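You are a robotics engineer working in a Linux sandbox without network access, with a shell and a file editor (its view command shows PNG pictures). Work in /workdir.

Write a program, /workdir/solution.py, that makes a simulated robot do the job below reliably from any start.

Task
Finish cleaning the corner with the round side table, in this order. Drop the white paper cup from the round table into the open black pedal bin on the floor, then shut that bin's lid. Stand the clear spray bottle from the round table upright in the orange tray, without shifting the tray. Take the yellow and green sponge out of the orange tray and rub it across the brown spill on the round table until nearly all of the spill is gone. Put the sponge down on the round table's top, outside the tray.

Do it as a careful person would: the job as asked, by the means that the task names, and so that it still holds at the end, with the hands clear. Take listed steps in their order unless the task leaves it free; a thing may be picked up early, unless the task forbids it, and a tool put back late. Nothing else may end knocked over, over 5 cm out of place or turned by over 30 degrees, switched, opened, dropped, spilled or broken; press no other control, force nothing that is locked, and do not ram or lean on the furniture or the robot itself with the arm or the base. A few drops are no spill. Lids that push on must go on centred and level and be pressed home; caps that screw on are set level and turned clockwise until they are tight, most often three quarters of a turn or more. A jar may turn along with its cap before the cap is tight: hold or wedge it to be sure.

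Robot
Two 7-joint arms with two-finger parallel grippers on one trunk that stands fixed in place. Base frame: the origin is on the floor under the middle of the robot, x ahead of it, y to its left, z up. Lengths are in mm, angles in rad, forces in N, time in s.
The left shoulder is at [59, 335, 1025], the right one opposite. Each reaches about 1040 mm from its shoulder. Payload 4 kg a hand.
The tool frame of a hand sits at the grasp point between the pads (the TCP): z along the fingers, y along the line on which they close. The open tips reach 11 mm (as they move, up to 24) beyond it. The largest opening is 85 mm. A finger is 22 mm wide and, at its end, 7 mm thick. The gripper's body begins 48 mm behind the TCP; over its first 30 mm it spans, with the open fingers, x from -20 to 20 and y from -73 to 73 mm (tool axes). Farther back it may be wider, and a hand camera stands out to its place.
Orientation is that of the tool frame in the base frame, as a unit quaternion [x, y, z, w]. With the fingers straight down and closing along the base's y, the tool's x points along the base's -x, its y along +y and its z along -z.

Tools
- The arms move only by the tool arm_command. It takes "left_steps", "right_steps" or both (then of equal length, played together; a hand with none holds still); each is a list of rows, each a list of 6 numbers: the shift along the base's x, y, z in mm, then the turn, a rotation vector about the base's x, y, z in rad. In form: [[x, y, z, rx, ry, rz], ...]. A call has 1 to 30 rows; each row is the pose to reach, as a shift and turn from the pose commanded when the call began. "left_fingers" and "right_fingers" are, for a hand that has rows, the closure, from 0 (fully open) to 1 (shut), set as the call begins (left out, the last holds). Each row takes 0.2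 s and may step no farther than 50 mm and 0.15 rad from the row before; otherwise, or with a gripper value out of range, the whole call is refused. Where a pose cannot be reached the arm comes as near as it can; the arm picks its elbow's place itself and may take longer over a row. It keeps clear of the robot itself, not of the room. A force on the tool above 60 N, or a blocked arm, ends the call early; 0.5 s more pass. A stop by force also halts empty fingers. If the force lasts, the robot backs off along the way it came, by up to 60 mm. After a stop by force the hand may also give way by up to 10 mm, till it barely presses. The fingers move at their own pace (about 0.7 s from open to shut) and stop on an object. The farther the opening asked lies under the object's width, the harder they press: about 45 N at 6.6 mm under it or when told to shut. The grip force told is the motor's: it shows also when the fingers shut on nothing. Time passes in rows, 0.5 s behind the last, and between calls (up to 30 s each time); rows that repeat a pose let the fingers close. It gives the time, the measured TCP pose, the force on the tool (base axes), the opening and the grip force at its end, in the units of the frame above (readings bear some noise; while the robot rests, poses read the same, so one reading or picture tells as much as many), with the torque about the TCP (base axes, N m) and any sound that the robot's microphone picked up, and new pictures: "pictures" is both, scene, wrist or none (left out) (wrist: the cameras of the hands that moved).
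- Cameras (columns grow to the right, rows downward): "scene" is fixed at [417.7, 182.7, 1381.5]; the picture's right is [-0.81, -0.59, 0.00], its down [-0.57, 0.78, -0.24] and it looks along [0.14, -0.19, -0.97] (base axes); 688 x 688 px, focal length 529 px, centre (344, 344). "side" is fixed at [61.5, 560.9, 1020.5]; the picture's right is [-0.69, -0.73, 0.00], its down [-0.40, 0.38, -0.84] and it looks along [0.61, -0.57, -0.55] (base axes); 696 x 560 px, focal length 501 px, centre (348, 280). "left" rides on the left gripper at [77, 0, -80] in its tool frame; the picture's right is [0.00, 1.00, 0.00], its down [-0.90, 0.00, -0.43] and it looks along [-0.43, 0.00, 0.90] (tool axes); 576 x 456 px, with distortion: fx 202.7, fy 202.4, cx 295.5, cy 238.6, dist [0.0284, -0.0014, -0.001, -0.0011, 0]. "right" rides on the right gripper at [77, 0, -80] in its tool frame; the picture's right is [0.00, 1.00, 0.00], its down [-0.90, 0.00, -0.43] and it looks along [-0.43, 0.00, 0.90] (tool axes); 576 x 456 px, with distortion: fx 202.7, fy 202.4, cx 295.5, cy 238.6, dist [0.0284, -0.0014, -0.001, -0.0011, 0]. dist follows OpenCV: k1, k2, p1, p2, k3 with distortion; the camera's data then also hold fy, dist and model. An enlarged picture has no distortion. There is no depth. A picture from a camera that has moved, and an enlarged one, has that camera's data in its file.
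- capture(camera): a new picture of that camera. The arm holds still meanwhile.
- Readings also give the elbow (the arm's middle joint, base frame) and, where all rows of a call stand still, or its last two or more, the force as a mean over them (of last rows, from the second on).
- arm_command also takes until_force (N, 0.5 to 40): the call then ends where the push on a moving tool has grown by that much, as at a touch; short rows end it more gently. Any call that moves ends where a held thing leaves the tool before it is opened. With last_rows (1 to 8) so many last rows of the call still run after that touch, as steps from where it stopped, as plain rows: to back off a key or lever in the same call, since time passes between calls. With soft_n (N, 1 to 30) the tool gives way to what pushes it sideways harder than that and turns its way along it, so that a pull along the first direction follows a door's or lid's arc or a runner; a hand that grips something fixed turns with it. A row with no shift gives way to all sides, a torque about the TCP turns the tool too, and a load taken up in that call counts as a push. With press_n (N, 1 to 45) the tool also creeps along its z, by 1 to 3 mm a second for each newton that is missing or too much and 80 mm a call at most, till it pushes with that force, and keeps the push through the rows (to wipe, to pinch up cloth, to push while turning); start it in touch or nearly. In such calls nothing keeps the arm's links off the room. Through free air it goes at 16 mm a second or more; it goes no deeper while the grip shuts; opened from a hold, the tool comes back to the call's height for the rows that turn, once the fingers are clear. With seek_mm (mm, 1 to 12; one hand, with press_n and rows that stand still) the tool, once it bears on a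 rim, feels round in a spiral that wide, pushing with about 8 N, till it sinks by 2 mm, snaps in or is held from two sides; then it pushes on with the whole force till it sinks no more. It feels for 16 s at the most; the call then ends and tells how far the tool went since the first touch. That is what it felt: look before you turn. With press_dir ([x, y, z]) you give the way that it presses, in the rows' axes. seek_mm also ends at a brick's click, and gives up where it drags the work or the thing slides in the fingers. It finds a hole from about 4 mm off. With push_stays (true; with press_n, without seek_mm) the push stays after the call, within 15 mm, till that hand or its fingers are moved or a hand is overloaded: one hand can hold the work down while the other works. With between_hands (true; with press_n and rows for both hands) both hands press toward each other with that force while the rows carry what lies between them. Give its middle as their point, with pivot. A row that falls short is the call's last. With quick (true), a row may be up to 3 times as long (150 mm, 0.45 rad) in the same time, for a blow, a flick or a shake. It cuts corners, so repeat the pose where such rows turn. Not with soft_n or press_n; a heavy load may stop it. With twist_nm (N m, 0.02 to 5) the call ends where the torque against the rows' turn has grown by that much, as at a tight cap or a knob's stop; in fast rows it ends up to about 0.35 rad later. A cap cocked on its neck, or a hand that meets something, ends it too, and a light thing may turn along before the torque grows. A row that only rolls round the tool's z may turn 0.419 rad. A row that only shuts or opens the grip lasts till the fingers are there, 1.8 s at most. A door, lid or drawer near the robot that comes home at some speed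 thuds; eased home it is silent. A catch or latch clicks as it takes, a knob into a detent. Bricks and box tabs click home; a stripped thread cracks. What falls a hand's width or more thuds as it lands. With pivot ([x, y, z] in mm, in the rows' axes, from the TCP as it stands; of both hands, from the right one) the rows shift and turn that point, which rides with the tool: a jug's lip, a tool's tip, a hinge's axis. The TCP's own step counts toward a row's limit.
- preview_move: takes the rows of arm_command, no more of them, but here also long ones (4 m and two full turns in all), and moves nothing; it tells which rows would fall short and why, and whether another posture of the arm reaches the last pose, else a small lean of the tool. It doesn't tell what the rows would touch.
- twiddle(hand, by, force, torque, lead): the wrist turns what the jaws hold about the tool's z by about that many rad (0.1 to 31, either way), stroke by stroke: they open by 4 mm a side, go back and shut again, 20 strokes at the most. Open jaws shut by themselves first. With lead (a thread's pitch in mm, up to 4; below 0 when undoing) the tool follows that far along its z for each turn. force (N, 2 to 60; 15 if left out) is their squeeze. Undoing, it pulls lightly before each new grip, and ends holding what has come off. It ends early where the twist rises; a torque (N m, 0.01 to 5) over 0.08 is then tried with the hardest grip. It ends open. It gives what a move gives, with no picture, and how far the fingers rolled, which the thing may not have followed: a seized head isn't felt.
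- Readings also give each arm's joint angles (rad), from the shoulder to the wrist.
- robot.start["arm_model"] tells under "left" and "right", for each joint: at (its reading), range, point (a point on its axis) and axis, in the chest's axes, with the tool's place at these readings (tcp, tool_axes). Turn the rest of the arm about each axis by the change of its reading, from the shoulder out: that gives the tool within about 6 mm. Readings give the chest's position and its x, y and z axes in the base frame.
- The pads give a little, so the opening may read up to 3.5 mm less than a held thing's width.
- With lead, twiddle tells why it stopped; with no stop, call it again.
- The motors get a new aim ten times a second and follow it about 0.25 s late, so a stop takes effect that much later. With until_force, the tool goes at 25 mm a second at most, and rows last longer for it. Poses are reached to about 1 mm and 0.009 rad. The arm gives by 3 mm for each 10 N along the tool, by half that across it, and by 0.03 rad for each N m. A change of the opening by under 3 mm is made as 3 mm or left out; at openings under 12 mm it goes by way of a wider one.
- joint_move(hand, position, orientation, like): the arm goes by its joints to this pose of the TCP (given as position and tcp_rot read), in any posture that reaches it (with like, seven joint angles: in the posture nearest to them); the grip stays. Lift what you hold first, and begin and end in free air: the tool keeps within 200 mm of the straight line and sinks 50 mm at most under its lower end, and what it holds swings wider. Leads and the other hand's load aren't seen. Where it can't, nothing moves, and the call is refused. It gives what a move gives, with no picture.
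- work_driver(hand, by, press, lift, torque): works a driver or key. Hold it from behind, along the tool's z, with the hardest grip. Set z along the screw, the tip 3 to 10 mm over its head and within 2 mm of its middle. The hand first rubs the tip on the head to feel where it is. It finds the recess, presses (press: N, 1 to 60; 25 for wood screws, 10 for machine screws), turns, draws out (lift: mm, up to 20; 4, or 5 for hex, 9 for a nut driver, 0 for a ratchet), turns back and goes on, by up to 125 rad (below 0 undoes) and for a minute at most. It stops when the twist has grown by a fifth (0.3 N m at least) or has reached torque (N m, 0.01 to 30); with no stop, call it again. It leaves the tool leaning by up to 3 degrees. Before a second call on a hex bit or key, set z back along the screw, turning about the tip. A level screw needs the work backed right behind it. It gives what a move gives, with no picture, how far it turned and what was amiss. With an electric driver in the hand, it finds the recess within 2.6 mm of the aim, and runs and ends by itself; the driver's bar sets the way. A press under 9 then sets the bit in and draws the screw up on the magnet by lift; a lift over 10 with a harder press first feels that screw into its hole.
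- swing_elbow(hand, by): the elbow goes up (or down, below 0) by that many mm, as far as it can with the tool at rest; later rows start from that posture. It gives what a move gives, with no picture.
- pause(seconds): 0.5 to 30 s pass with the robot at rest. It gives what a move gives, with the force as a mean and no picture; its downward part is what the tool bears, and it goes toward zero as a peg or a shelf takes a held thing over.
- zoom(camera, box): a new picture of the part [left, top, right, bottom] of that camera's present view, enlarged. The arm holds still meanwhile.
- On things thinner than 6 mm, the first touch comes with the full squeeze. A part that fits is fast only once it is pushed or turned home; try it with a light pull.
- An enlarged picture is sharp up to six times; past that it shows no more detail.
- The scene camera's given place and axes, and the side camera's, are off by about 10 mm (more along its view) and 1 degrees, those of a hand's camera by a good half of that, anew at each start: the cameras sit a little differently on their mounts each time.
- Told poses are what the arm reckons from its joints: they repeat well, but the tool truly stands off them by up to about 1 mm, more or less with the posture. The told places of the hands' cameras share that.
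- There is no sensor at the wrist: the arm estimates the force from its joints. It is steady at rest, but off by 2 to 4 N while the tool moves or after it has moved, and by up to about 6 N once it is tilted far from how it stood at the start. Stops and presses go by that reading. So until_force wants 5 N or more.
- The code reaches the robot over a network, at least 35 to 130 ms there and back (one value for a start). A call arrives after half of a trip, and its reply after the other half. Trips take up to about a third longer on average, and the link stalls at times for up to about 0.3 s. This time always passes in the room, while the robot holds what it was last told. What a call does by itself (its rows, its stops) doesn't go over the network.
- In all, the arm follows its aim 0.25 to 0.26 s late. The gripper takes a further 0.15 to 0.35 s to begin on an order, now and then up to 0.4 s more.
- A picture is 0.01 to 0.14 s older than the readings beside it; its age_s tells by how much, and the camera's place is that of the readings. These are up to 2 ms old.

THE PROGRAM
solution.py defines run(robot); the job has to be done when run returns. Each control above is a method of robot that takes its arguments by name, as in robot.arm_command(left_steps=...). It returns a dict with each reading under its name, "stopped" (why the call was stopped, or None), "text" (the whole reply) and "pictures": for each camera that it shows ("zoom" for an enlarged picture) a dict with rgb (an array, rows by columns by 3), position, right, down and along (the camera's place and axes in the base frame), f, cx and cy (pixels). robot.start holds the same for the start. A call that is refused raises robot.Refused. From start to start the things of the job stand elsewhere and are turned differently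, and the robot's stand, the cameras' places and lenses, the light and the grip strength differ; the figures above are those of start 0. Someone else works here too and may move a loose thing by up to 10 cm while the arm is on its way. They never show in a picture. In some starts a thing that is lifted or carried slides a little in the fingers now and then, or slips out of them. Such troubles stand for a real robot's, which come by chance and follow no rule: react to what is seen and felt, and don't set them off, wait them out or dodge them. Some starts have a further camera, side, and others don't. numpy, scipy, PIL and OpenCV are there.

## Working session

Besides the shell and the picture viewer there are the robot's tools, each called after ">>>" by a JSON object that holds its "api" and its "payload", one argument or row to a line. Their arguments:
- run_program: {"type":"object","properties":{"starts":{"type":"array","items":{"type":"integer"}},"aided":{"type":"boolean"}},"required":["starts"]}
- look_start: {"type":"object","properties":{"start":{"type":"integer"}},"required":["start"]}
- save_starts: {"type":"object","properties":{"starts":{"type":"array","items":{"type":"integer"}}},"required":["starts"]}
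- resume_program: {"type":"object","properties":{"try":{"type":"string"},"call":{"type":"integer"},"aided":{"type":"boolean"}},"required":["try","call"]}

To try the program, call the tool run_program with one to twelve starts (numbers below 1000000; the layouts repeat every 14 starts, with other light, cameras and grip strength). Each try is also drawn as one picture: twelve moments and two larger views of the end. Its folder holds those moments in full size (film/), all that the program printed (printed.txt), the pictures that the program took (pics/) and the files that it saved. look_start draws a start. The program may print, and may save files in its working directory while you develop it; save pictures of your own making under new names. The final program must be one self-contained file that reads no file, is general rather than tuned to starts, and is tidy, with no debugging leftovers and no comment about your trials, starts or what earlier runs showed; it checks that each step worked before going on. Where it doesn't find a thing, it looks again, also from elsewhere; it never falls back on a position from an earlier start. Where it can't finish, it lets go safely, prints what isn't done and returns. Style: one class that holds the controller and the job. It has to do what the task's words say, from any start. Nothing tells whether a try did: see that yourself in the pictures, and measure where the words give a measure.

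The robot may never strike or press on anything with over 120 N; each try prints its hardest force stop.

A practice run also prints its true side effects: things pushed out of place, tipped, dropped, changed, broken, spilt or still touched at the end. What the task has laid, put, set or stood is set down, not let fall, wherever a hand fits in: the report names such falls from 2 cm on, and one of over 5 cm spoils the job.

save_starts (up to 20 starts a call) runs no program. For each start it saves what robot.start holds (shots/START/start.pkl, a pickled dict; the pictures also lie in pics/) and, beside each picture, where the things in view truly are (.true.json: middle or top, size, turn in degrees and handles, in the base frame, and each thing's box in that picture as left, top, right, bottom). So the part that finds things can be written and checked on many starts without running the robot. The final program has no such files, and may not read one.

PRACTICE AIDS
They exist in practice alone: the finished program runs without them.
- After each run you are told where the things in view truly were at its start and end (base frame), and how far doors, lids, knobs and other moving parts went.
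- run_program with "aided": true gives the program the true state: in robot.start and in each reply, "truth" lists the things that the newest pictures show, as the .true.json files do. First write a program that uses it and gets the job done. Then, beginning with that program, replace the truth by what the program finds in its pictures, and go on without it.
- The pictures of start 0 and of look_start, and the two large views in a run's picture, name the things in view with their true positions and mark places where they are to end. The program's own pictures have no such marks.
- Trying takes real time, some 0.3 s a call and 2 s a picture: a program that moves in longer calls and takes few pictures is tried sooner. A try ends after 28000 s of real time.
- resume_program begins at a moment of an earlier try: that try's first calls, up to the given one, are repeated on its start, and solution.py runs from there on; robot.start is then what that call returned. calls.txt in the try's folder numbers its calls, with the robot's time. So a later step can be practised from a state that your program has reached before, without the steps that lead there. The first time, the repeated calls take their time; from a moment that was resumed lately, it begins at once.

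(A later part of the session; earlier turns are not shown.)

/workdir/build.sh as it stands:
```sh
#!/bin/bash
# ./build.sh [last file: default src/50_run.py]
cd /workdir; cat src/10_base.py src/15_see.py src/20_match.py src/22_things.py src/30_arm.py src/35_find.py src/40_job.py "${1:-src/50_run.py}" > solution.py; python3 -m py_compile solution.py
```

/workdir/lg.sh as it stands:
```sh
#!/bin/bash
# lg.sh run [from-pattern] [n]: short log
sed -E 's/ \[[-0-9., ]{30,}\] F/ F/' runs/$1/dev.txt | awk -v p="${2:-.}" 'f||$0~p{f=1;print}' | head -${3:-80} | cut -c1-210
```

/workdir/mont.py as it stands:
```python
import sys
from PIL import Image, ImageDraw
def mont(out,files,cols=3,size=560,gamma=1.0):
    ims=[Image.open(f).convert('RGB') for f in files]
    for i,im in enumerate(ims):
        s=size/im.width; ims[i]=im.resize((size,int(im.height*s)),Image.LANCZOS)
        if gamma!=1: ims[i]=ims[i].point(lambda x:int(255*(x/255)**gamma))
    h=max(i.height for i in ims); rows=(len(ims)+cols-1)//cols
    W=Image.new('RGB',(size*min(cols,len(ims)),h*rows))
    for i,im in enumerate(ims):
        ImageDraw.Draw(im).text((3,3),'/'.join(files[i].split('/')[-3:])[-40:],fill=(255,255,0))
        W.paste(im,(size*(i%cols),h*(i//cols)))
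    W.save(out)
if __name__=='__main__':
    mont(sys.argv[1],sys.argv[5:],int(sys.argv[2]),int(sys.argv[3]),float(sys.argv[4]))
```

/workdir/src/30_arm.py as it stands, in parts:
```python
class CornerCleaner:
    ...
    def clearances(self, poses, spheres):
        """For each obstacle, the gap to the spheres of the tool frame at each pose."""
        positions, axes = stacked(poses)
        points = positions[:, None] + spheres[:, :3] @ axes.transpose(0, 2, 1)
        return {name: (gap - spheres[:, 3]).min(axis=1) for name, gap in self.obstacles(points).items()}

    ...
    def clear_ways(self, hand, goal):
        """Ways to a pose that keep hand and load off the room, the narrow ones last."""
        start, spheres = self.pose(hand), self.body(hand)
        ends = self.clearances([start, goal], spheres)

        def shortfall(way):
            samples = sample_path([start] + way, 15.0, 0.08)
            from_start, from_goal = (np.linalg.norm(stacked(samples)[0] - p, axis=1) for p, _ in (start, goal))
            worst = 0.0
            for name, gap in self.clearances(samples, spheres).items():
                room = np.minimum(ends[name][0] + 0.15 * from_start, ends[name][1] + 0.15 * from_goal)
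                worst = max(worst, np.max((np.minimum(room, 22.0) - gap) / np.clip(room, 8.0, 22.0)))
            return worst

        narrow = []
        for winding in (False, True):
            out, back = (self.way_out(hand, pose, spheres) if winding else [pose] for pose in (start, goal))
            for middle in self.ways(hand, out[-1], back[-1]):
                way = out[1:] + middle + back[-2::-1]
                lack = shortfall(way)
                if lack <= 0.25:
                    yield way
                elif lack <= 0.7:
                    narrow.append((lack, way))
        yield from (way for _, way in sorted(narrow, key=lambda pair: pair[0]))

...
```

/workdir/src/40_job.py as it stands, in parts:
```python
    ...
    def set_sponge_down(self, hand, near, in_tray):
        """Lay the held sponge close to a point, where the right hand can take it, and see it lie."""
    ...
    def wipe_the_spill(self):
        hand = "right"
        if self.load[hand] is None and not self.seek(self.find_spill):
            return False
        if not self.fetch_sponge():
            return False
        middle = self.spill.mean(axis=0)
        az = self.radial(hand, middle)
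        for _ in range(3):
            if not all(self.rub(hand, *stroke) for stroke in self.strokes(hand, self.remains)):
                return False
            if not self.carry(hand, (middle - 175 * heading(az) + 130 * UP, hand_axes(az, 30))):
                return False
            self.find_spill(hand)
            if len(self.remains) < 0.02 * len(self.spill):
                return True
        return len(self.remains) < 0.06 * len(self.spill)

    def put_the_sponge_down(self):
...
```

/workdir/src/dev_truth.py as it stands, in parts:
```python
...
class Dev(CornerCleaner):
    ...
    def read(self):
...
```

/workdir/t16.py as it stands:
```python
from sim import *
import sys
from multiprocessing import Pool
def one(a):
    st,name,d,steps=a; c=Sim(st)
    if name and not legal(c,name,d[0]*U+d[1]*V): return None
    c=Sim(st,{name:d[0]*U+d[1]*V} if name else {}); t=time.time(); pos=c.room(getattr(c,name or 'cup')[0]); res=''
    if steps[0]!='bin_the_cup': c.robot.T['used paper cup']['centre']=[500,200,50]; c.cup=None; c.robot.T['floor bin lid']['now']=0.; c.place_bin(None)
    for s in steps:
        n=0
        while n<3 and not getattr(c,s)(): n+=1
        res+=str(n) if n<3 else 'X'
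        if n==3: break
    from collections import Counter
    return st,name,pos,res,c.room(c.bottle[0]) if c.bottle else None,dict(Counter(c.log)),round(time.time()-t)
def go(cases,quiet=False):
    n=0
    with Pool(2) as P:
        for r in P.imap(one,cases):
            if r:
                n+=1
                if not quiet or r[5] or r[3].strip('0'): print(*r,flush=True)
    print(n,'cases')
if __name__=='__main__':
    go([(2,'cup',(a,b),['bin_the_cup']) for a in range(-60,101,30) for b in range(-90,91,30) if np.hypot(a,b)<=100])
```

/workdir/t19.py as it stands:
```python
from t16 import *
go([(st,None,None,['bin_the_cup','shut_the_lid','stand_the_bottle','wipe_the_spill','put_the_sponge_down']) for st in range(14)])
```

>>> {"api": "run_program", "payload": {
  "starts": [101,102,103,104,105,106]
}}

```text
start 101: the program ran to its end; ended at 189 s after 145 calls; force stops 0; side effects: none; picture: runs/026_start101/film.png
truly, at the start (base frame, mm): used paper cup middle [625.0, -78.0, 556.0], turned -8.0 degrees; inner pail middle [571.0, 260.0, 173.0], turned -42.0 degrees; floor bin lid middle [688.0, 390.0, 427.0], turned to 98.0 degrees (shut 0.0, open 98.0); spray bottle middle [707.0, -297.0, 593.0], turned -45.0 degrees; orange tray top [835.0, 0.0, 524.0], turned -57.0 degrees; sponge middle [802.0, 50.0, 540.0]; round side table top [710.0, -185.0, 521.0], turned -45.0 degrees; clear spray bottle trigger middle [689.0, -278.0, 672.0], turned to -0.0 degrees (shut 0.0, open 20.0); spray head middle [701.0, -291.0, 618.0], turned -45.0 degrees
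truly, at the end (base frame, mm): used paper cup middle [540.0, 225.0, 88.0], turned -112.0 degrees; inner pail middle [571.0, 260.0, 173.0], turned -42.0 degrees; floor bin lid middle [688.0, 390.0, 427.0], turned to 98.0 degrees (shut 0.0, open 98.0); spray bottle middle [707.0, -297.0, 593.0], turned -45.0 degrees; orange tray top [835.0, 0.0, 524.0], turned -57.0 degrees; sponge middle [802.0, 50.0, 540.0]; round side table top [710.0, -185.0, 521.0], turned -45.0 degrees; clear spray bottle trigger middle [689.0, -278.0, 672.0], turned to -0.0 degrees (shut 0.0, open 20.0); spray head middle [701.0, -291.0, 618.0], turned -45.0 degrees
truly, parts that move: floor bin lid turns from 0 (shut) to 98 (open) degrees: 98 at the start, 98 to 98 on the way, 98 at the end; clear spray bottle trigger turns from 0 (shut) to 20 (open) degrees: -0 at the start, -0 to -0 on the way, -0 at the end; floor bin pail handle turns from 0 (shut) to 180 (open) degrees: -0 at the start, -0 to -0 on the way, -0 at the end; floor bin pedal turns from 0 (shut) to 10 (open) degrees: -0 at the start, -0 to -0 on the way, -0 at the end
True

start 102: the program ran to its end; ended at 111 s after 69 calls; force stops 0; side effects: none; picture: runs/026_start102/film.png
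truly, at the start (base frame, mm): used paper cup middle [653.0, -96.0, 556.0], turned -41.0 degrees; inner pail middle [607.0, 225.0, 173.0], turned -42.0 degrees; floor bin lid middle [723.0, 355.0, 427.0], turned to 98.0 degrees (shut 0.0, open 98.0); spray bottle middle [743.0, -332.0, 593.0], turned -45.0 degrees; orange tray top [870.0, -36.0, 524.0], turned -57.0 degrees; sponge middle [838.0, 15.0, 540.0]; round side table top [745.0, -220.0, 521.0], turned -45.0 degrees; clear spray bottle trigger middle [724.0, -313.0, 672.0], turned to -0.0 degrees (shut 0.0, open 20.0); spray head middle [737.0, -326.0, 618.0], turned -45.0 degrees; plastic tray middle [870.0, -36.0, 543.0], turned -57.0 degrees
truly, at the end (base frame, mm): used paper cup middle [638.0, 217.0, 88.0], turned -26.0 degrees; inner pail middle [607.0, 225.0, 173.0], turned -42.0 degrees; floor bin lid middle [723.0, 355.0, 427.0], turned to 98.0 degrees (shut 0.0, open 98.0); spray bottle middle [743.0, -330.0, 593.0], turned -50.0 degrees; orange tray top [870.0, -36.0, 524.0], turned -57.0 degrees; sponge middle [838.0, 15.0, 540.0]; round side table top [745.0, -220.0, 521.0], turned -45.0 degrees; clear spray bottle trigger middle [726.0, -310.0, 672.0], turned to -0.0 degrees (shut 0.0, open 20.0); spray head middle [737.0, -324.0, 618.0], turned -50.0 degrees
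truly, parts that move: floor bin lid turns from 0 (shut) to 98 (open) degrees: 98 at the start, 98 to 98 on the way, 98 at the end; clear spray bottle trigger turns from 0 (shut) to 20 (open) degrees: -0 at the start, -0 to -0 on the way, -0 at the end; floor bin pail handle turns from 0 (shut) to 180 (open) degrees: -0 at the start, -0 to -0 on the way, -0 at the end; floor bin pedal turns from 0 (shut) to 10 (open) degrees: -0 at the start, -0 to -0 on the way, -0 at the end
True

start 103: the program ran to its end; ended at 197 s after 167 calls; force stops 0; side effects: none; picture: runs/026_start103/film.png
truly, at the start (base frame, mm): used paper cup middle [547.0, -155.0, 556.0], turned -146.0 degrees; inner pail middle [501.0, 190.0, 173.0], turned -42.0 degrees; floor bin lid middle [617.0, 319.0, 427.0], turned to 98.0 degrees (shut 0.0, open 98.0); spray bottle middle [636.0, -368.0, 593.0], turned -45.0 degrees; orange tray top [764.0, -71.0, 524.0], turned -57.0 degrees; sponge middle [732.0, -21.0, 540.0]; round side table top [639.0, -256.0, 521.0], turned -45.0 degrees; spray head middle [630.0, -362.0, 618.0], turned -45.0 degrees; plastic tray middle [764.0, -71.0, 543.0], turned -57.0 degrees; round side table middle [777.0, -203.0, 261.0], turned -45.0 degrees
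truly, at the end (base frame, mm): used paper cup middle [503.0, 184.0, 79.0], turned 137.0 degrees; inner pail middle [501.0, 190.0, 173.0], turned -42.0 degrees; floor bin lid middle [617.0, 319.0, 427.0], turned to 98.0 degrees (shut 0.0, open 98.0); spray bottle middle [636.0, -368.0, 593.0], turned -45.0 degrees; orange tray top [764.0, -71.0, 524.0], turned -57.0 degrees; sponge middle [732.0, -21.0, 540.0]; round side table top [639.0, -256.0, 521.0], turned -45.0 degrees; clear spray bottle trigger middle [618.0, -349.0, 672.0], turned to -0.0 degrees (shut 0.0, open 20.0); spray head middle [630.0, -362.0, 618.0], turned -45.0 degrees
truly, parts that move: floor bin lid turns from 0 (shut) to 98 (open) degrees: 98 at the start, 98 to 98 on the way, 98 at the end; clear spray bottle trigger turns from 0 (shut) to 20 (open) degrees: -0 at the start, -0 to -0 on the way, -0 at the end; floor bin pail handle turns from 0 (shut) to 180 (open) degrees: -0 at the start, -0 to -0 on the way, -0 at the end; floor bin pedal turns from 0 (shut) to 10 (open) degrees: -0 at the start, -0 to -0 on the way, -0 at the end
True

start 104: the program ran to its end; ended at 115 s after 70 calls; force stops 1, the hardest at 60 N; side effects: spray tipped; picture: runs/026_start104/film.png
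truly, at the start (base frame, mm): used paper cup middle [559.0, -95.0, 556.0], turned 17.0 degrees; inner pail middle [501.0, 260.0, 173.0], turned -42.0 degrees; floor bin lid middle [617.0, 390.0, 427.0], turned to 98.0 degrees (shut 0.0, open 98.0); spray bottle middle [637.0, -297.0, 593.0], turned -45.0 degrees; orange tray top [764.0, 0.0, 524.0], turned -57.0 degrees; sponge middle [732.0, 50.0, 540.0]; round side table top [639.0, -185.0, 521.0], turned -45.0 degrees; clear spray bottle trigger middle [618.0, -278.0, 672.0], turned to -0.0 degrees (shut 0.0, open 20.0); spray head middle [630.0, -291.0, 618.0], turned -45.0 degrees; plastic tray middle [764.0, 0.0, 543.0], turned -57.0 degrees
truly, at the end (base frame, mm): used paper cup middle [542.0, 238.0, 88.0], turned 34.0 degrees; inner pail middle [501.0, 260.0, 173.0], turned -42.0 degrees; floor bin lid middle [617.0, 390.0, 427.0], turned to 98.0 degrees (shut 0.0, open 98.0); spray bottle middle [519.0, -339.0, 22.0], turned -28.0 degrees; orange tray top [764.0, 0.0, 524.0], turned -57.0 degrees; sponge middle [732.0, 50.0, 540.0]; round side table top [639.0, -185.0, 521.0], turned -45.0 degrees
truly, parts that move: floor bin lid turns from 0 (shut) to 98 (open) degrees: 98 at the start, 98 to 98 on the way, 98 at the end; clear spray bottle trigger turns from 0 (shut) to 20 (open) degrees: -0 at the start, -0 to -0 on the way, -0 at the end; floor bin pail handle turns from 0 (shut) to 180 (open) degrees: -0 at the start, -0 to -0 on the way, -0 at the end; floor bin pedal turns from 0 (shut) to 10 (open) degrees: -0 at the start, -0 to -0 on the way, -0 at the end
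True

start 105: the program ran to its end; ended at 108 s after 90 calls; force stops 0; side effects: none; picture: runs/026_start105/film.png
truly, at the start (base frame, mm): used paper cup middle [589.0, -193.0, 556.0], turned 142.0 degrees; inner pail middle [536.0, 154.0, 173.0], turned -42.0 degrees; floor bin lid middle [653.0, 284.0, 427.0], turned to 98.0 degrees (shut 0.0, open 98.0); spray bottle middle [672.0, -403.0, 593.0], turned -45.0 degrees; orange tray top [800.0, -106.0, 524.0], turned -57.0 degrees; sponge middle [767.0, -56.0, 540.0]; round side table top [675.0, -291.0, 521.0], turned -45.0 degrees; clear spray bottle trigger middle [653.0, -384.0, 672.0], turned to -0.0 degrees (shut 0.0, open 20.0); spray head middle [666.0, -397.0, 618.0], turned -45.0 degrees; plastic tray middle [800.0, -106.0, 543.0], turned -57.0 degrees
truly, at the end (base frame, mm): used paper cup middle [551.0, 140.0, 88.0], turned 176.0 degrees; inner pail middle [536.0, 154.0, 173.0], turned -42.0 degrees; floor bin lid middle [653.0, 284.0, 427.0], turned to 98.0 degrees (shut 0.0, open 98.0); spray bottle middle [672.0, -403.0, 593.0], turned -45.0 degrees; orange tray top [800.0, -106.0, 524.0], turned -57.0 degrees; sponge middle [767.0, -56.0, 540.0]; round side table top [675.0, -291.0, 521.0], turned -45.0 degrees; clear spray bottle trigger middle [653.0, -384.0, 672.0], turned to -0.0 degrees (shut 0.0, open 20.0); spray head middle [666.0, -397.0, 618.0], turned -45.0 degrees
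truly, parts that move: floor bin lid turns from 0 (shut) to 98 (open) degrees: 98 at the start, 98 to 98 on the way, 98 at the end; clear spray bottle trigger turns from 0 (shut) to 20 (open) degrees: -0 at the start, -0 to -0 on the way, -0 at the end; floor bin pail handle turns from 0 (shut) to 180 (open) degrees: -0 at the start, -0 to -0 on the way, -0 at the end; floor bin pedal turns from 0 (shut) to 10 (open) degrees: -0 at the start, -0 to -0 on the way, -0 at the end
True

start 106: the program ran to its end; ended at 109 s after 69 calls; force stops 1, the hardest at 60 N; side effects: none; picture: runs/026_start106/film.png
truly, at the start (base frame, mm): used paper cup middle [619.0, -90.0, 556.0], turned -32.0 degrees; inner pail middle [571.0, 260.0, 173.0], turned -42.0 degrees; floor bin lid middle [688.0, 390.0, 427.0], turned to 98.0 degrees (shut 0.0, open 98.0); spray bottle middle [707.0, -297.0, 593.0], turned -45.0 degrees; orange tray top [835.0, 0.0, 524.0], turned -57.0 degrees; sponge middle [802.0, 50.0, 540.0]; round side table top [710.0, -185.0, 521.0], turned -45.0 degrees; spray head middle [701.0, -291.0, 618.0], turned -45.0 degrees; plastic tray middle [835.0, 0.0, 543.0], turned -57.0 degrees
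truly, at the end (base frame, mm): used paper cup middle [627.0, 242.0, 88.0], turned -2.0 degrees; inner pail middle [571.0, 260.0, 173.0], turned -42.0 degrees; floor bin lid middle [688.0, 390.0, 427.0], turned to 98.0 degrees (shut 0.0, open 98.0); spray bottle middle [577.0, -458.0, 72.0], turned -59.0 degrees; orange tray top [835.0, 0.0, 524.0], turned -57.0 degrees; sponge middle [802.0, 50.0, 540.0]; round side table top [710.0, -185.0, 521.0], turned -45.0 degrees
truly, parts that move: floor bin lid turns from 0 (shut) to 98 (open) degrees: 98 at the start, 98 to 98 on the way, 98 at the end; clear spray bottle trigger turns from 0 (shut) to 20 (open) degrees: -0 at the start, -0 to -0 on the way, -0 at the end; floor bin pail handle turns from 0 (shut) to 180 (open) degrees: -0 at the start, -0 to -0 on the way, -0 at the end; floor bin pedal turns from 0 (shut) to 10 (open) degrees: -0 at the start, -0 to -0 on the way, -0 at the end
True
```

```bash
cd /workdir && for s in 101 102 103 104 106; do echo "== $s"; ./lg.sh 026_start$s "pick_up" 60 | grep -v "^l " | grep -v "find_cup [lr].* False" | cut -c1-170 | head -42; done
```

```text
== 101
r 62.1 1 grip/pick_up/drop_cup [ 638 -106  595] F [-0.2, -2.0, 5.9] w 6.9 27.2 
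r 63.3 2 pick_up/drop_cup/bin_the_cup [ 635 -105  603] F [0.3, -0.5, 0.4] w 6.9 27.6 
r 66.9 14 travel/travel/bring_over_bin [ 689 -200  593] F [-1.5, 1.6, 4.7] w 6.0 28.2 
INJECT topple True
r 68.1 1 grip/bring_over_bin/drop_cup [ 690 -199  593] F [-2.4, 1.4, 4.9] w 40.0 0.1 
r 69.6 4 back_off/bring_over_bin/drop_cup [ 645 -234  612] F [-0.6, 0.4, 3.7] w 40.0 0.1 
r 71.0 1 grip/let_go/withdraw [ 645 -234  612] F [-0.5, 0.4, 3.8] w 85.3 0.1 
r 72.7 5 back_off/let_go/withdraw [ 578 -288  640] F [-1.6, 1.1, 4.2] w 85.3 0.1 
r 77.1 12 travel/travel/rest [ 369 -400  840] F [0.3, 1.1, 0.0] w 85.3 0.1 
   find_cup None False None
   cup_in_bin None False [[569.6, 258.3, 312.0], 48.4, 98.4]
STEP bin_the_cup False
   find_cup None False None
r 95.4 8 travel/travel/seek [ 617 -321  831] F [-1.2, 0.1, 0.8] w 85.3 0.0 
r 98.4 8 travel/travel/seek [553 -77 832] F [-0.5, -0.8, 2.0] w 85.3 0.0 
r 102.3 11 travel/travel/rest [ 371 -400  838] F [-0.4, 0.1, 0.2] w 85.3 0.0 
   find_cup None False None
   cup_in_bin None False [[569.6, 258.3, 312.0], 48.4, 98.4]
   cup_in_bin left False [[569.6, 258.3, 312.0], 48.4, 98.4]
TRAVEL FAILED left [282. 173. 622.] None
r 114.3 13 travel/travel/seek [488 -31 623] F [0.3, 1.1, 0.6] w 85.3 0.2 
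   cup_in_bin right False [[569.6, 258.3, 312.0], 48.4, 98.4]
r 117.6 8 travel/travel/seek [295 134 620] F [-0.7, 0.2, 2.0] w 85.3 0.0 
   cup_in_bin right False [[569.6, 258.3, 312.0], 48.4, 98.4]
r 123.9 22 travel/travel/rest [ 370 -399  842] F [-0.8, 0.5, 0.6] w 85.3 0.1 
   cup_in_bin None False [[569.6, 258.3, 312.0], 48.4, 98.4]
r 141.6 8 travel/travel/views_round [ 617 -323  831] F [-0.7, 0.9, 2.0] w 85.3 0.0 
r 144.3 8 travel/travel/views_round [553 -76 832] F [-0.8, -1.2, 2.8] w 85.3 0.0 
r 147.4 11 travel/travel/rest [ 369 -400  839] F [-0.1, -0.7, 0.1] w 85.3 0.1 
   find_fallen_cup None True [[716.3, -158.8, 542.0], [-0.9, -0.5, 0.2]]
r 156.1 13 travel/travel/close_in [ 706 -164  682] F [-0.2, 0.6, 0.0] w 85.3 0.0 
   find_fallen_cup right True [[716.3, -158.4, 542.2], [-0.9, -0.5, 0.2]]
r 160.3 5 close_in/drop_cup/bin_the_cup [ 706 -164  622] F [-0.5, -0.1, 1.3] w 85.3 0.1 
   find_fallen_cup right True [[717.0, -158.1, 541.7], [-0.9, -0.5, 0.2]]
r 163.6 3 close_in/drop_cup/bin_the_cup [ 707 -164  586] F [1.0, -0.9, 0.6] w 85.3 0.1 
   find_fallen_cup right True [[716.9, -158.0, 541.2], [-0.9, -0.5, 0.2]]
r 167.1 3 close_in/drop_cup/bin_the_cup [ 707 -164  552] F [0.6, -0.1, 0.4] w 85.3 0.1 
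   find_fallen_cup right True [[717.4, -158.0, 541.8], [-0.9, -0.5, 0.2]]
r 170.4 1 grip/pick_up/drop_cup [ 707 -164  553] F [-0.3, -0.6, 2.2] w 44.4 3.2 
r 171.4 2 pick_up/drop_cup/bin_the_cup [ 706 -164  564] F [-0.1, -0.9, -0.5] w 44.4 2.2 
r 178.4 30 travel/travel/carry [578 268 478] F [-0.3, 1.0, 1.2] w 44.4 2.1 
r 179.7 3 travel/travel/carry [578 268 413] F [-1.1, 1.6, 0.9] w 44.4 2.9 
== 102
r 62.2 1 grip/pick_up/drop_cup [ 665 -125  596] F [1.5, -4.6, 5.0] w 7.2 26.6 
r 63.2 2 pick_up/drop_cup/bin_the_cup [ 662 -124  604] F [2.1, 0.5, 0.0] w 7.2 26.3 
r 67.7 18 travel/travel/bring_over_bin [ 637 -251  586] F [-1.3, -0.8, 0.0] w 7.2 26.6 ['the right wrist leant on something, up to 37 N', 'stops so far: 1', 'stopped in r
TRAVEL FAILED right [ 746. -239.  574.] stopped in row 15 (right hand): the arm was blocked (hand on something outside); the commanded pose is now the measured one
INJECT topple False
r 69.1 1 grip/bring_over_bin/drop_cup [ 636 -251  586] F [-1.1, -0.7, 0.4] w 40.0 0.1 ['the right wrist leant on something, up to 10 N', 'stops so far: 1']
r 70.1 3 back_off/bring_over_bin/drop_cup [ 633 -255  592] F [1.3, -3.1, -0.7] w 40.0 0.0 ['the right wrist leant on something, up to 34 N', 'stops so far: 2', 'stopped i
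r 71.4 1 grip/let_go/withdraw [ 634 -255  592] F [1.3, -3.1, -0.7] w 85.3 0.0 ['the right wrist leant on something, up to 9 N', 'stops so far: 2']
r 72.4 5 back_off/let_go/withdraw [ 630 -259  595] F [0.5, -1.6, -1.9] w 85.3 0.1 ['the right wrist leant on something, up to 18 N', 'stops so far: 3', 'stopped in row 2 
r 75.5 11 travel/travel/rest [ 369 -399  841] F [1.3, -1.6, -0.9] w 85.3 0.0 ['stops so far: 3']
   find_cup None True [[626.8, -192.4, 521.0], [0.0, 0.0, 1.0]]
STEP bin_the_cup False
   find_cup None True [[626.8, -192.4, 521.0], [0.0, 0.0, 1.0]]
r 77.8 1 grip/close_in/drop_cup [ 369 -398  840] F [0.7, -0.7, 0.5] w 36.7 0.0 ['stops so far: 3']
r 81.2 9 travel/travel/close_in [ 587 -234  714] F [0.9, 0.3, 0.9] w 36.7 0.1 ['stops so far: 3']
   find_cup right True [[627.7, -193.3, 521.0], [0.0, 0.0, 1.0]]
r 84.5 5 close_in/drop_cup/bin_the_cup [ 608 -229  656] F [1.0, -0.3, 2.3] w 36.7 0.2 ['stops so far: 3']
   find_cup right True [[627.0, -193.3, 521.0], [0.0, 0.0, 1.0]]
r 87.5 3 close_in/drop_cup/bin_the_cup [ 619 -226  624] F [0.4, -2.2, -0.6] w 36.7 0.0 ['stops so far: 3']
   find_cup right True [[627.7, -193.1, 521.0], [0.0, 0.0, 1.0]]
r 89.9 3 close_in/drop_cup/bin_the_cup [ 631 -224  591] F [0.4, -0.1, 0.3] w 36.7 0.1 ['stops so far: 3']
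   find_cup right True [[627.0, -193.0, 521.0], [0.0, 0.0, 1.0]]
r 91.5 1 grip/pick_up/drop_cup [ 633 -225  595] F [1.8, -3.0, 5.1] w 7.2 29.1 ['stops so far: 3']
r 92.5 2 pick_up/drop_cup/bin_the_cup [ 631 -223  604] F [2.8, 0.3, 0.1] w 7.2 29.5 ['stops so far: 3']
r 99.5 30 travel/travel/carry [651 219 549] F [1.3, 0.7, -2.3] w 6.5 29.2 ['stops so far: 3']
r 101.4 7 travel/travel/carry [625 196 407] F [0.8, -1.7, 0.5] w 6.5 28.8 ['stops so far: 3']
   find_bin right True [[606.9, 226.4, 312.0], 47.8, 97.6]
r 103.6 1 grip/let_go/drop_cup [625 195 407] F [1.0, -1.2, -0.3] w 85.3 0.1 ['heard: thud', 'stops so far: 3']
r 105.2 5 back_off/let_go/drop_cup [588 159 481] F [1.4, -1.3, -1.6] w 85.3 0.2 ['stops so far: 3']
r 110.1 20 travel/travel/rest [ 370 -400  841] F [-0.1, -1.1, -0.5] w 85.3 0.0 ['stops so far: 3']
   find_cup None False None
   cup_in_bin None True [[606.9, 226.4, 312.0], 47.8, 97.6]
STEP bin_the_cup True
== 103
r 64.1 1 grip/pick_up/drop_cup [ 555 -185  594] F [2.3, -1.2, 6.7] w 7.6 33.8 
r 65.1 2 pick_up/drop_cup/bin_the_cup [ 553 -183  604] F [-0.8, 0.7, -0.3] w 7.6 33.5 
r 68.1 11 travel/travel/bring_over_bin [ 621 -218  619] F [0.9, 2.2, -0.5] w 7.6 33.5 
INJECT topple True
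r 69.4 1 grip/bring_over_bin/drop_cup [ 621 -219  619] F [1.0, 2.1, -0.3] w 40.3 0.1 
r 70.8 4 back_off/bring_over_bin/drop_cup [ 605 -174  656] F [0.6, 1.8, 0.7] w 40.3 0.1 
r 72.3 1 grip/let_go/withdraw [ 605 -173  656] F [0.7, 1.7, 1.2] w 85.1 0.0 
r 73.9 5 back_off/let_go/withdraw [ 580 -106  710] F [0.1, 3.1, -1.0] w 85.1 0.0 
r 77.0 11 travel/travel/rest [ 370 -400  841] F [2.2, 0.0, 1.5] w 85.1 0.1 
   find_cup None False None
   cup_in_bin None False [[502.2, 186.8, 312.0], 48.0, 98.8]
STEP bin_the_cup False
   find_cup None False None
r 97.5 7 travel/travel/seek [ 533 -378  831] F [0.8, 2.3, 2.6] w 85.1 0.1 
r 100.9 8 travel/travel/seek [ 486 -128  831] F [1.3, 0.5, 1.5] w 85.1 0.0 
r 103.9 9 travel/travel/rest [ 369 -400  840] F [2.2, 0.9, 1.5] w 85.1 0.0 
   find_cup None False None
   cup_in_bin None False [[502.2, 186.8, 312.0], 48.0, 98.8]
   cup_in_bin left False [[502.2, 186.8, 312.0], 48.0, 98.8]
TRAVEL FAILED left [204. 153. 622.] None
r 126.3 12 travel/travel/seek [ 422 -103  622] F [1.7, 1.1, 0.4] w 85.1 0.0 
   cup_in_bin right False [[502.2, 186.8, 312.0], 48.0, 98.8]
TRAVEL FAILED right [230.  62. 622.] None
r 131.1 12 travel/travel/rest [ 371 -400  841] F [0.9, 1.3, -0.7] w 85.1 0.1 
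   cup_in_bin None False [[502.2, 186.8, 312.0], 48.0, 98.8]
r 143.9 7 travel/travel/views_round [ 532 -378  831] F [0.7, 2.3, 0.7] w 85.1 0.1 
r 147.2 8 travel/travel/views_round [ 486 -128  831] F [1.7, 1.5, 0.5] w 85.1 0.1 
r 150.2 9 travel/travel/rest [ 370 -400  840] F [1.7, 1.4, 0.0] w 85.1 0.1 
   find_fallen_cup None True [[624.2, -222.2, 542.5], [-0.2, 1.0, 0.1]]
r 164.8 15 travel/travel/close_in [ 620 -198  681] F [1.9, 1.9, 0.4] w 85.1 0.0 
   find_fallen_cup right True [[624.3, -222.3, 541.7], [-0.2, 1.0, 0.1]]
r 169.0 5 close_in/drop_cup/bin_the_cup [ 620 -205  621] F [1.1, 0.3, 0.3] w 85.1 0.1 
   find_fallen_cup right True [[623.1, -221.4, 541.8], [-0.2, 1.0, 0.1]]
r 172.2 3 close_in/drop_cup/bin_the_cup [ 621 -207  586] F [3.0, 1.5, 0.3] w 85.1 0.0 
   find_fallen_cup right True [[622.5, -220.4, 541.7], [-0.2, 1.0, 0.1]]
r 175.8 3 close_in/drop_cup/bin_the_cup [ 619 -209  551] F [0.3, 1.8, 1.2] w 85.1 0.1 
   find_fallen_cup right True [[621.8, -219.8, 541.3], [-0.2, 1.0, 0.1]]
r 178.8 1 grip/pick_up/drop_cup [ 619 -208  552] F [-0.1, 2.0, 2.2] w 43.9 2.6 
r 179.8 2 pick_up/drop_cup/bin_the_cup [ 620 -208  563] F [2.0, -0.5, -1.2] w 43.9 2.9 
r 186.8 30 travel/travel/carry [488 171 432] F [0.9, 1.6, 1.5] w 43.9 2.8 
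r 188.1 3 travel/travel/carry [489 172 366] F [1.6, 1.2, 0.6] w 43.9 3.0 
   find_bin right True [[497.4, 188.2, 312.0], 47.6, 97.6]
== 104
r 66.8 1 grip/pick_up/drop_cup [ 574 -125  596] F [0.7, -3.1, 6.5] w 7.2 26.8 
r 67.9 2 pick_up/drop_cup/bin_the_cup [ 570 -123  603] F [0.7, -0.2, -0.7] w 7.2 26.8 
r 70.5 10 travel/travel/bring_over_bin [ 618 -189  585] F [-2.1, -0.4, -0.4] w 7.2 27.0 ['stops so far: 1, the hardest at 60 N', 'stopped in row 9 (right hand): the force
TRAVEL FAILED right [ 632. -206.  574.] stopped in row 9 (right hand): the force on the tool passed its limit at 60 N (the readings are from after the stop); the commande
INJECT topple False
r 72.0 1 grip/bring_over_bin/drop_cup [ 618 -188  584] F [-0.2, -0.5, -1.9] w 40.0 0.0 ['stops so far: 1, the hardest at 60 N']
r 73.4 4 back_off/bring_over_bin/drop_cup [ 593 -210  614] F [-1.6, 18.3, -23.0] w 40.0 0.1 ['stops so far: 1, the hardest at 60 N']
r 74.8 1 grip/let_go/withdraw [ 593 -210  615] F [-3.8, 18.7, -22.0] w 85.3 0.1 ['heard: thud, thud', 'stops so far: 1, the hardest at 60 N']
r 76.7 5 back_off/let_go/withdraw [ 547 -226  638] F [0.1, -1.4, -1.0] w 85.3 0.0 ['stops so far: 2, the hardest at 60 N', 'stopped in row 5 (right hand): the arm was blo
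r 79.7 11 travel/travel/rest [ 369 -400  841] F [0.4, 0.4, 0.9] w 85.3 0.0 ['stops so far: 2, the hardest at 60 N']
   find_cup None True [[610.8, -131.1, 521.0], [0.0, 0.0, 1.0]]
STEP bin_the_cup False
   find_cup None True [[610.8, -130.8, 521.0], [0.0, 0.0, 1.0]]
r 82.2 1 grip/close_in/drop_cup [ 370 -400  840] F [0.3, 0.5, 0.8] w 35.7 0.0 ['stops so far: 2, the hardest at 60 N']
r 85.3 10 travel/travel/close_in [ 576 -175  713] F [-0.3, -1.1, -0.1] w 35.7 0.0 ['stops so far: 2, the hardest at 60 N']
   find_cup right True [[611.4, -129.9, 521.0], [0.0, 0.0, 1.0]]
r 88.6 5 close_in/drop_cup/bin_the_cup [ 596 -168  656] F [0.4, -0.2, 0.1] w 35.7 0.0 ['stops so far: 2, the hardest at 60 N']
   find_cup right True [[611.4, -130.3, 521.0], [0.0, 0.0, 1.0]]
r 91.0 3 close_in/drop_cup/bin_the_cup [ 607 -164  624] F [0.1, -0.4, 0.8] w 35.7 0.1 ['stops so far: 2, the hardest at 60 N']
   find_cup right True [[611.9, -129.9, 521.0], [0.0, 0.0, 1.0]]
r 93.6 3 close_in/drop_cup/bin_the_cup [ 618 -160  592] F [0.9, -1.4, -1.3] w 35.7 0.1 ['stops so far: 2, the hardest at 60 N']
   find_cup right True [[612.6, -129.9, 521.0], [0.0, 0.0, 1.0]]
r 95.9 1 grip/pick_up/drop_cup [ 621 -161  595] F [1.0, -1.2, 5.6] w 7.5 28.1 ['stops so far: 2, the hardest at 60 N']
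r 96.9 2 pick_up/drop_cup/bin_the_cup [ 618 -159  603] F [-0.1, -0.4, -0.7] w 7.5 28.0 ['stops so far: 2, the hardest at 60 N']
r 103.9 30 travel/travel/carry [523 234 476] F [0.3, -1.3, -0.1] w 7.2 28.3 ['stops so far: 2, the hardest at 60 N']
r 105.3 3 travel/travel/carry [521 233 410] F [0.1, -0.9, -1.0] w 7.2 27.5 ['stops so far: 2, the hardest at 60 N']
   find_bin right True [[502.0, 260.3, 312.0], 48.0, 95.4]
r 107.6 1 grip/let_go/drop_cup [522 234 409] F [-0.2, -1.0, -1.0] w 85.3 0.0 ['heard: thud', 'stops so far: 2, the hardest at 60 N']
r 109.2 5 back_off/let_go/drop_cup [498 203 491] F [0.6, -1.3, -0.4] w 85.3 0.1 ['stops so far: 2, the hardest at 60 N']
r 114.5 21 travel/travel/rest [ 370 -400  840] F [-0.2, 0.2, 0.7] w 85.3 0.0 ['stops so far: 2, the hardest at 60 N']
   find_cup None False None
   cup_in_bin None True [[502.0, 260.3, 312.0], 48.0, 95.4]
STEP bin_the_cup True
== 106
r 60.2 1 grip/pick_up/drop_cup [ 632 -119  595] F [-0.6, -2.2, 6.9] w 7.2 33.6 
r 61.1 2 pick_up/drop_cup/bin_the_cup [ 629 -118  603] F [-1.4, -1.2, 0.4] w 7.2 34.4 
r 63.7 10 travel/travel/bring_over_bin [ 688 -185  587] F [-2.1, -0.3, 3.2] w 7.2 33.5 ['the right forearm leant on something, up to 13 N', 'stops so far: 1, the hardest 
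TRAVEL FAILED right [ 701. -202.  577.] stopped in row 9 (right hand): the force on the tool passed its limit at 60 N (the readings are from after the stop); the commande
INJECT topple False
r 65.1 1 grip/bring_over_bin/drop_cup [ 688 -184  587] F [-1.6, 0.0, 3.5] w 40.0 0.0 ['stops so far: 1, the hardest at 60 N']
r 66.3 3 back_off/bring_over_bin/drop_cup [ 665 -210  618] F [-4.3, 13.2, -13.3] w 40.0 0.1 ['stops so far: 1, the hardest at 60 N']
r 68.1 1 grip/let_go/withdraw [ 665 -211  619] F [-1.9, -0.6, 2.2] w 85.2 0.0 ['heard: thud', 'stops so far: 1, the hardest at 60 N']
r 70.2 5 back_off/let_go/withdraw [ 615 -236  635] F [-1.0, -0.7, 2.8] w 85.2 0.1 ['stops so far: 2, the hardest at 60 N', 'stopped in row 5 (right hand): the arm was blo
r 73.4 12 travel/travel/rest [ 370 -400  840] F [-0.8, 1.2, -0.2] w 85.2 0.2 ['stops so far: 2, the hardest at 60 N']
   find_cup None True [[683.4, -133.0, 521.0], [0.0, 0.0, 1.0]]
STEP bin_the_cup False
   find_cup None True [[683.4, -133.0, 521.0], [0.0, 0.0, 1.0]]
r 75.8 1 grip/close_in/drop_cup [ 370 -400  840] F [-1.1, 1.4, -0.3] w 36.8 0.0 ['stops so far: 2, the hardest at 60 N']
r 78.9 11 travel/travel/close_in [ 647 -177  713] F [-1.8, -0.1, 0.3] w 36.8 0.1 ['stops so far: 2, the hardest at 60 N']
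   find_cup right True [[685.6, -134.8, 521.0], [0.0, 0.0, 1.0]]
r 82.4 5 close_in/drop_cup/bin_the_cup [ 668 -171  656] F [-1.5, -1.2, 0.8] w 36.8 0.1 ['stops so far: 2, the hardest at 60 N']
   find_cup right True [[685.8, -135.4, 521.0], [0.0, 0.0, 1.0]]
r 84.8 3 close_in/drop_cup/bin_the_cup [ 680 -170  624] F [-2.1, -0.2, 1.3] w 36.8 0.1 ['stops so far: 2, the hardest at 60 N']
   find_cup right True [[686.5, -135.1, 521.0], [0.0, 0.0, 1.0]]
r 87.1 3 close_in/drop_cup/bin_the_cup [ 692 -165  591] F [-2.4, 0.1, 1.9] w 36.8 0.0 ['stops so far: 2, the hardest at 60 N']
   find_cup right True [[685.9, -135.8, 521.0], [0.0, 0.0, 1.0]]
r 89.3 1 grip/pick_up/drop_cup [ 694 -166  595] F [-1.7, -0.8, 5.8] w 7.5 33.6 ['stops so far: 2, the hardest at 60 N']
r 90.3 2 pick_up/drop_cup/bin_the_cup [ 692 -165  603] F [-1.9, 0.3, 0.6] w 7.2 33.1 ['stops so far: 2, the hardest at 60 N']
r 97.3 30 travel/travel/carry [588 233 474] F [-2.1, -0.1, 1.2] w 7.2 16.9 ['stops so far: 2, the hardest at 60 N']
r 99.3 3 travel/travel/carry [587 233 408] F [-2.0, -0.6, 2.3] w 7.2 16.3 ['stops so far: 2, the hardest at 60 N']
   find_bin right True [[573.1, 259.6, 312.0], 48.0, 98.2]
r 102.1 1 grip/let_go/drop_cup [587 233 408] F [-2.0, -0.6, 2.3] w 85.2 0.1 ['heard: thud', 'stops so far: 2, the hardest at 60 N']
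r 103.7 5 back_off/let_go/drop_cup [559 199 487] F [-1.8, 0.0, 1.4] w 85.2 0.1 ['stops so far: 2, the hardest at 60 N']
r 108.8 21 travel/travel/rest [ 369 -401  840] F [-0.9, 0.6, -0.5] w 85.2 0.0 ['stops so far: 2, the hardest at 60 N']
   find_cup None False None
   cup_in_bin None True [[573.1, 259.6, 312.0], 48.0, 98.2]
STEP bin_the_cup True
```

```bash
cd /workdir && python3 - <<'E'
p='src/30_arm.py'; s=open(p).read()
s=s.replace("""        ends = self.clearances([start, goal], spheres)

""","""        ends = self.clearances([start, goal], spheres)
        if any(gaps[1] < -5 for gaps in ends.values()):
            return

""")
open(p,'w').write(s)
p='src/40_job.py'; s=open(p).read()
s=s.replace("""        return len(self.remains) < 0.06 * len(self.spill)
""","""        if len(self.remains) < 0.06 * len(self.spill):
            return True
        self.set_sponge_down(hand, middle, False)       # another grasp may reach what is left
        return False
""")
open(p,'w').write(s)
E
ls runs/025_start102/pics | tail -14 | tr '\n' ' '; P=runs/025_start102/pics; python3 mont.py v/a.png 3 620 0.8 $(ls $P/*_zoom.png | tail -2) $(ls $P/*_right.png | tail -2 | head -1)
```

```text
265_right.json 265_right.png 267_right.json 267_right.png 291_right.json 291_right.png 294_right.json 294_right.png 297_right.json 297_right.png 303_right.json 303_right.png 306_zoom.json 306_zoom.png 
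```

View /workdir/v/a.png

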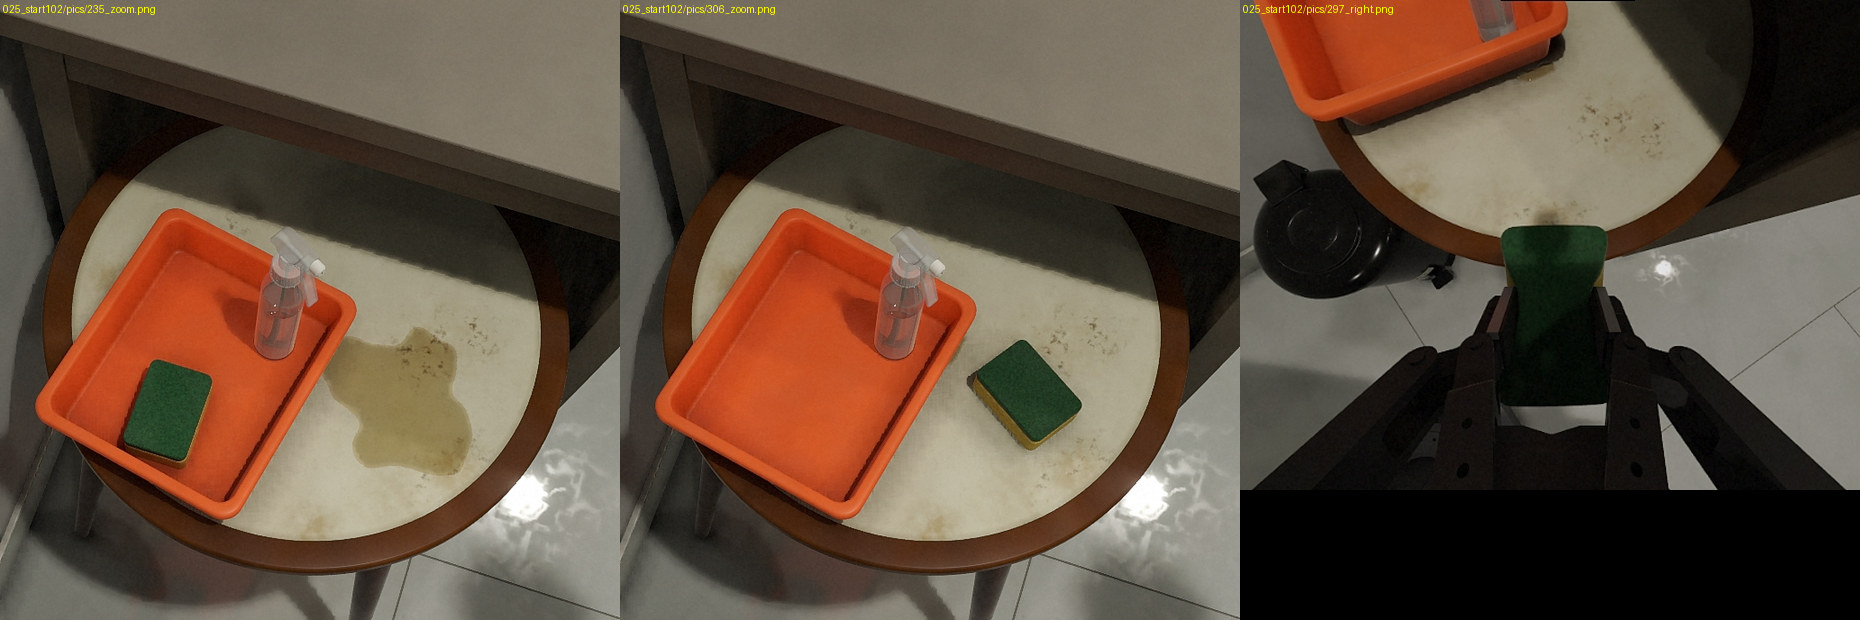

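```bash
cd /workdir && python3 t19.py | cut -c1-80 && ./build.sh src/dev_log.py && rm -rf old/src_027 && cp -r src old/src_027
```

```text
0 None (-195, -134) 00000 (-21, 115) {} 6
1 None (-178, -143) 00000 (-21, 115) {} 6
2 None (25, -132) 00000 (-22, 115) {} 6
3 None (-196, -120) 00000 (-22, 115) {} 6
4 None (-213, -112) 00000 (-22, 115) {} 5
5 None (-197, -129) 00000 (-21, 115) {} 6
6 None (-180, -128) 00000 (-21, 115) {} 6
7 None (-190, -127) 00000 (-21, 115) {} 5
8 None (-192, -132) 00000 (-22, 115) {} 6
9 None (-173, -170) 00000 (-21, 115) {} 6
10 None (-173, -148) 00000 (-21, 115) {} 6
11 None (-197, -129) 00000 (-21, 115) {} 6
12 None (-195, -126) 00000 (-21, 115) {} 5
13 None (-213, -112) 00000 (-22, 115) {} 5
14 cases
```

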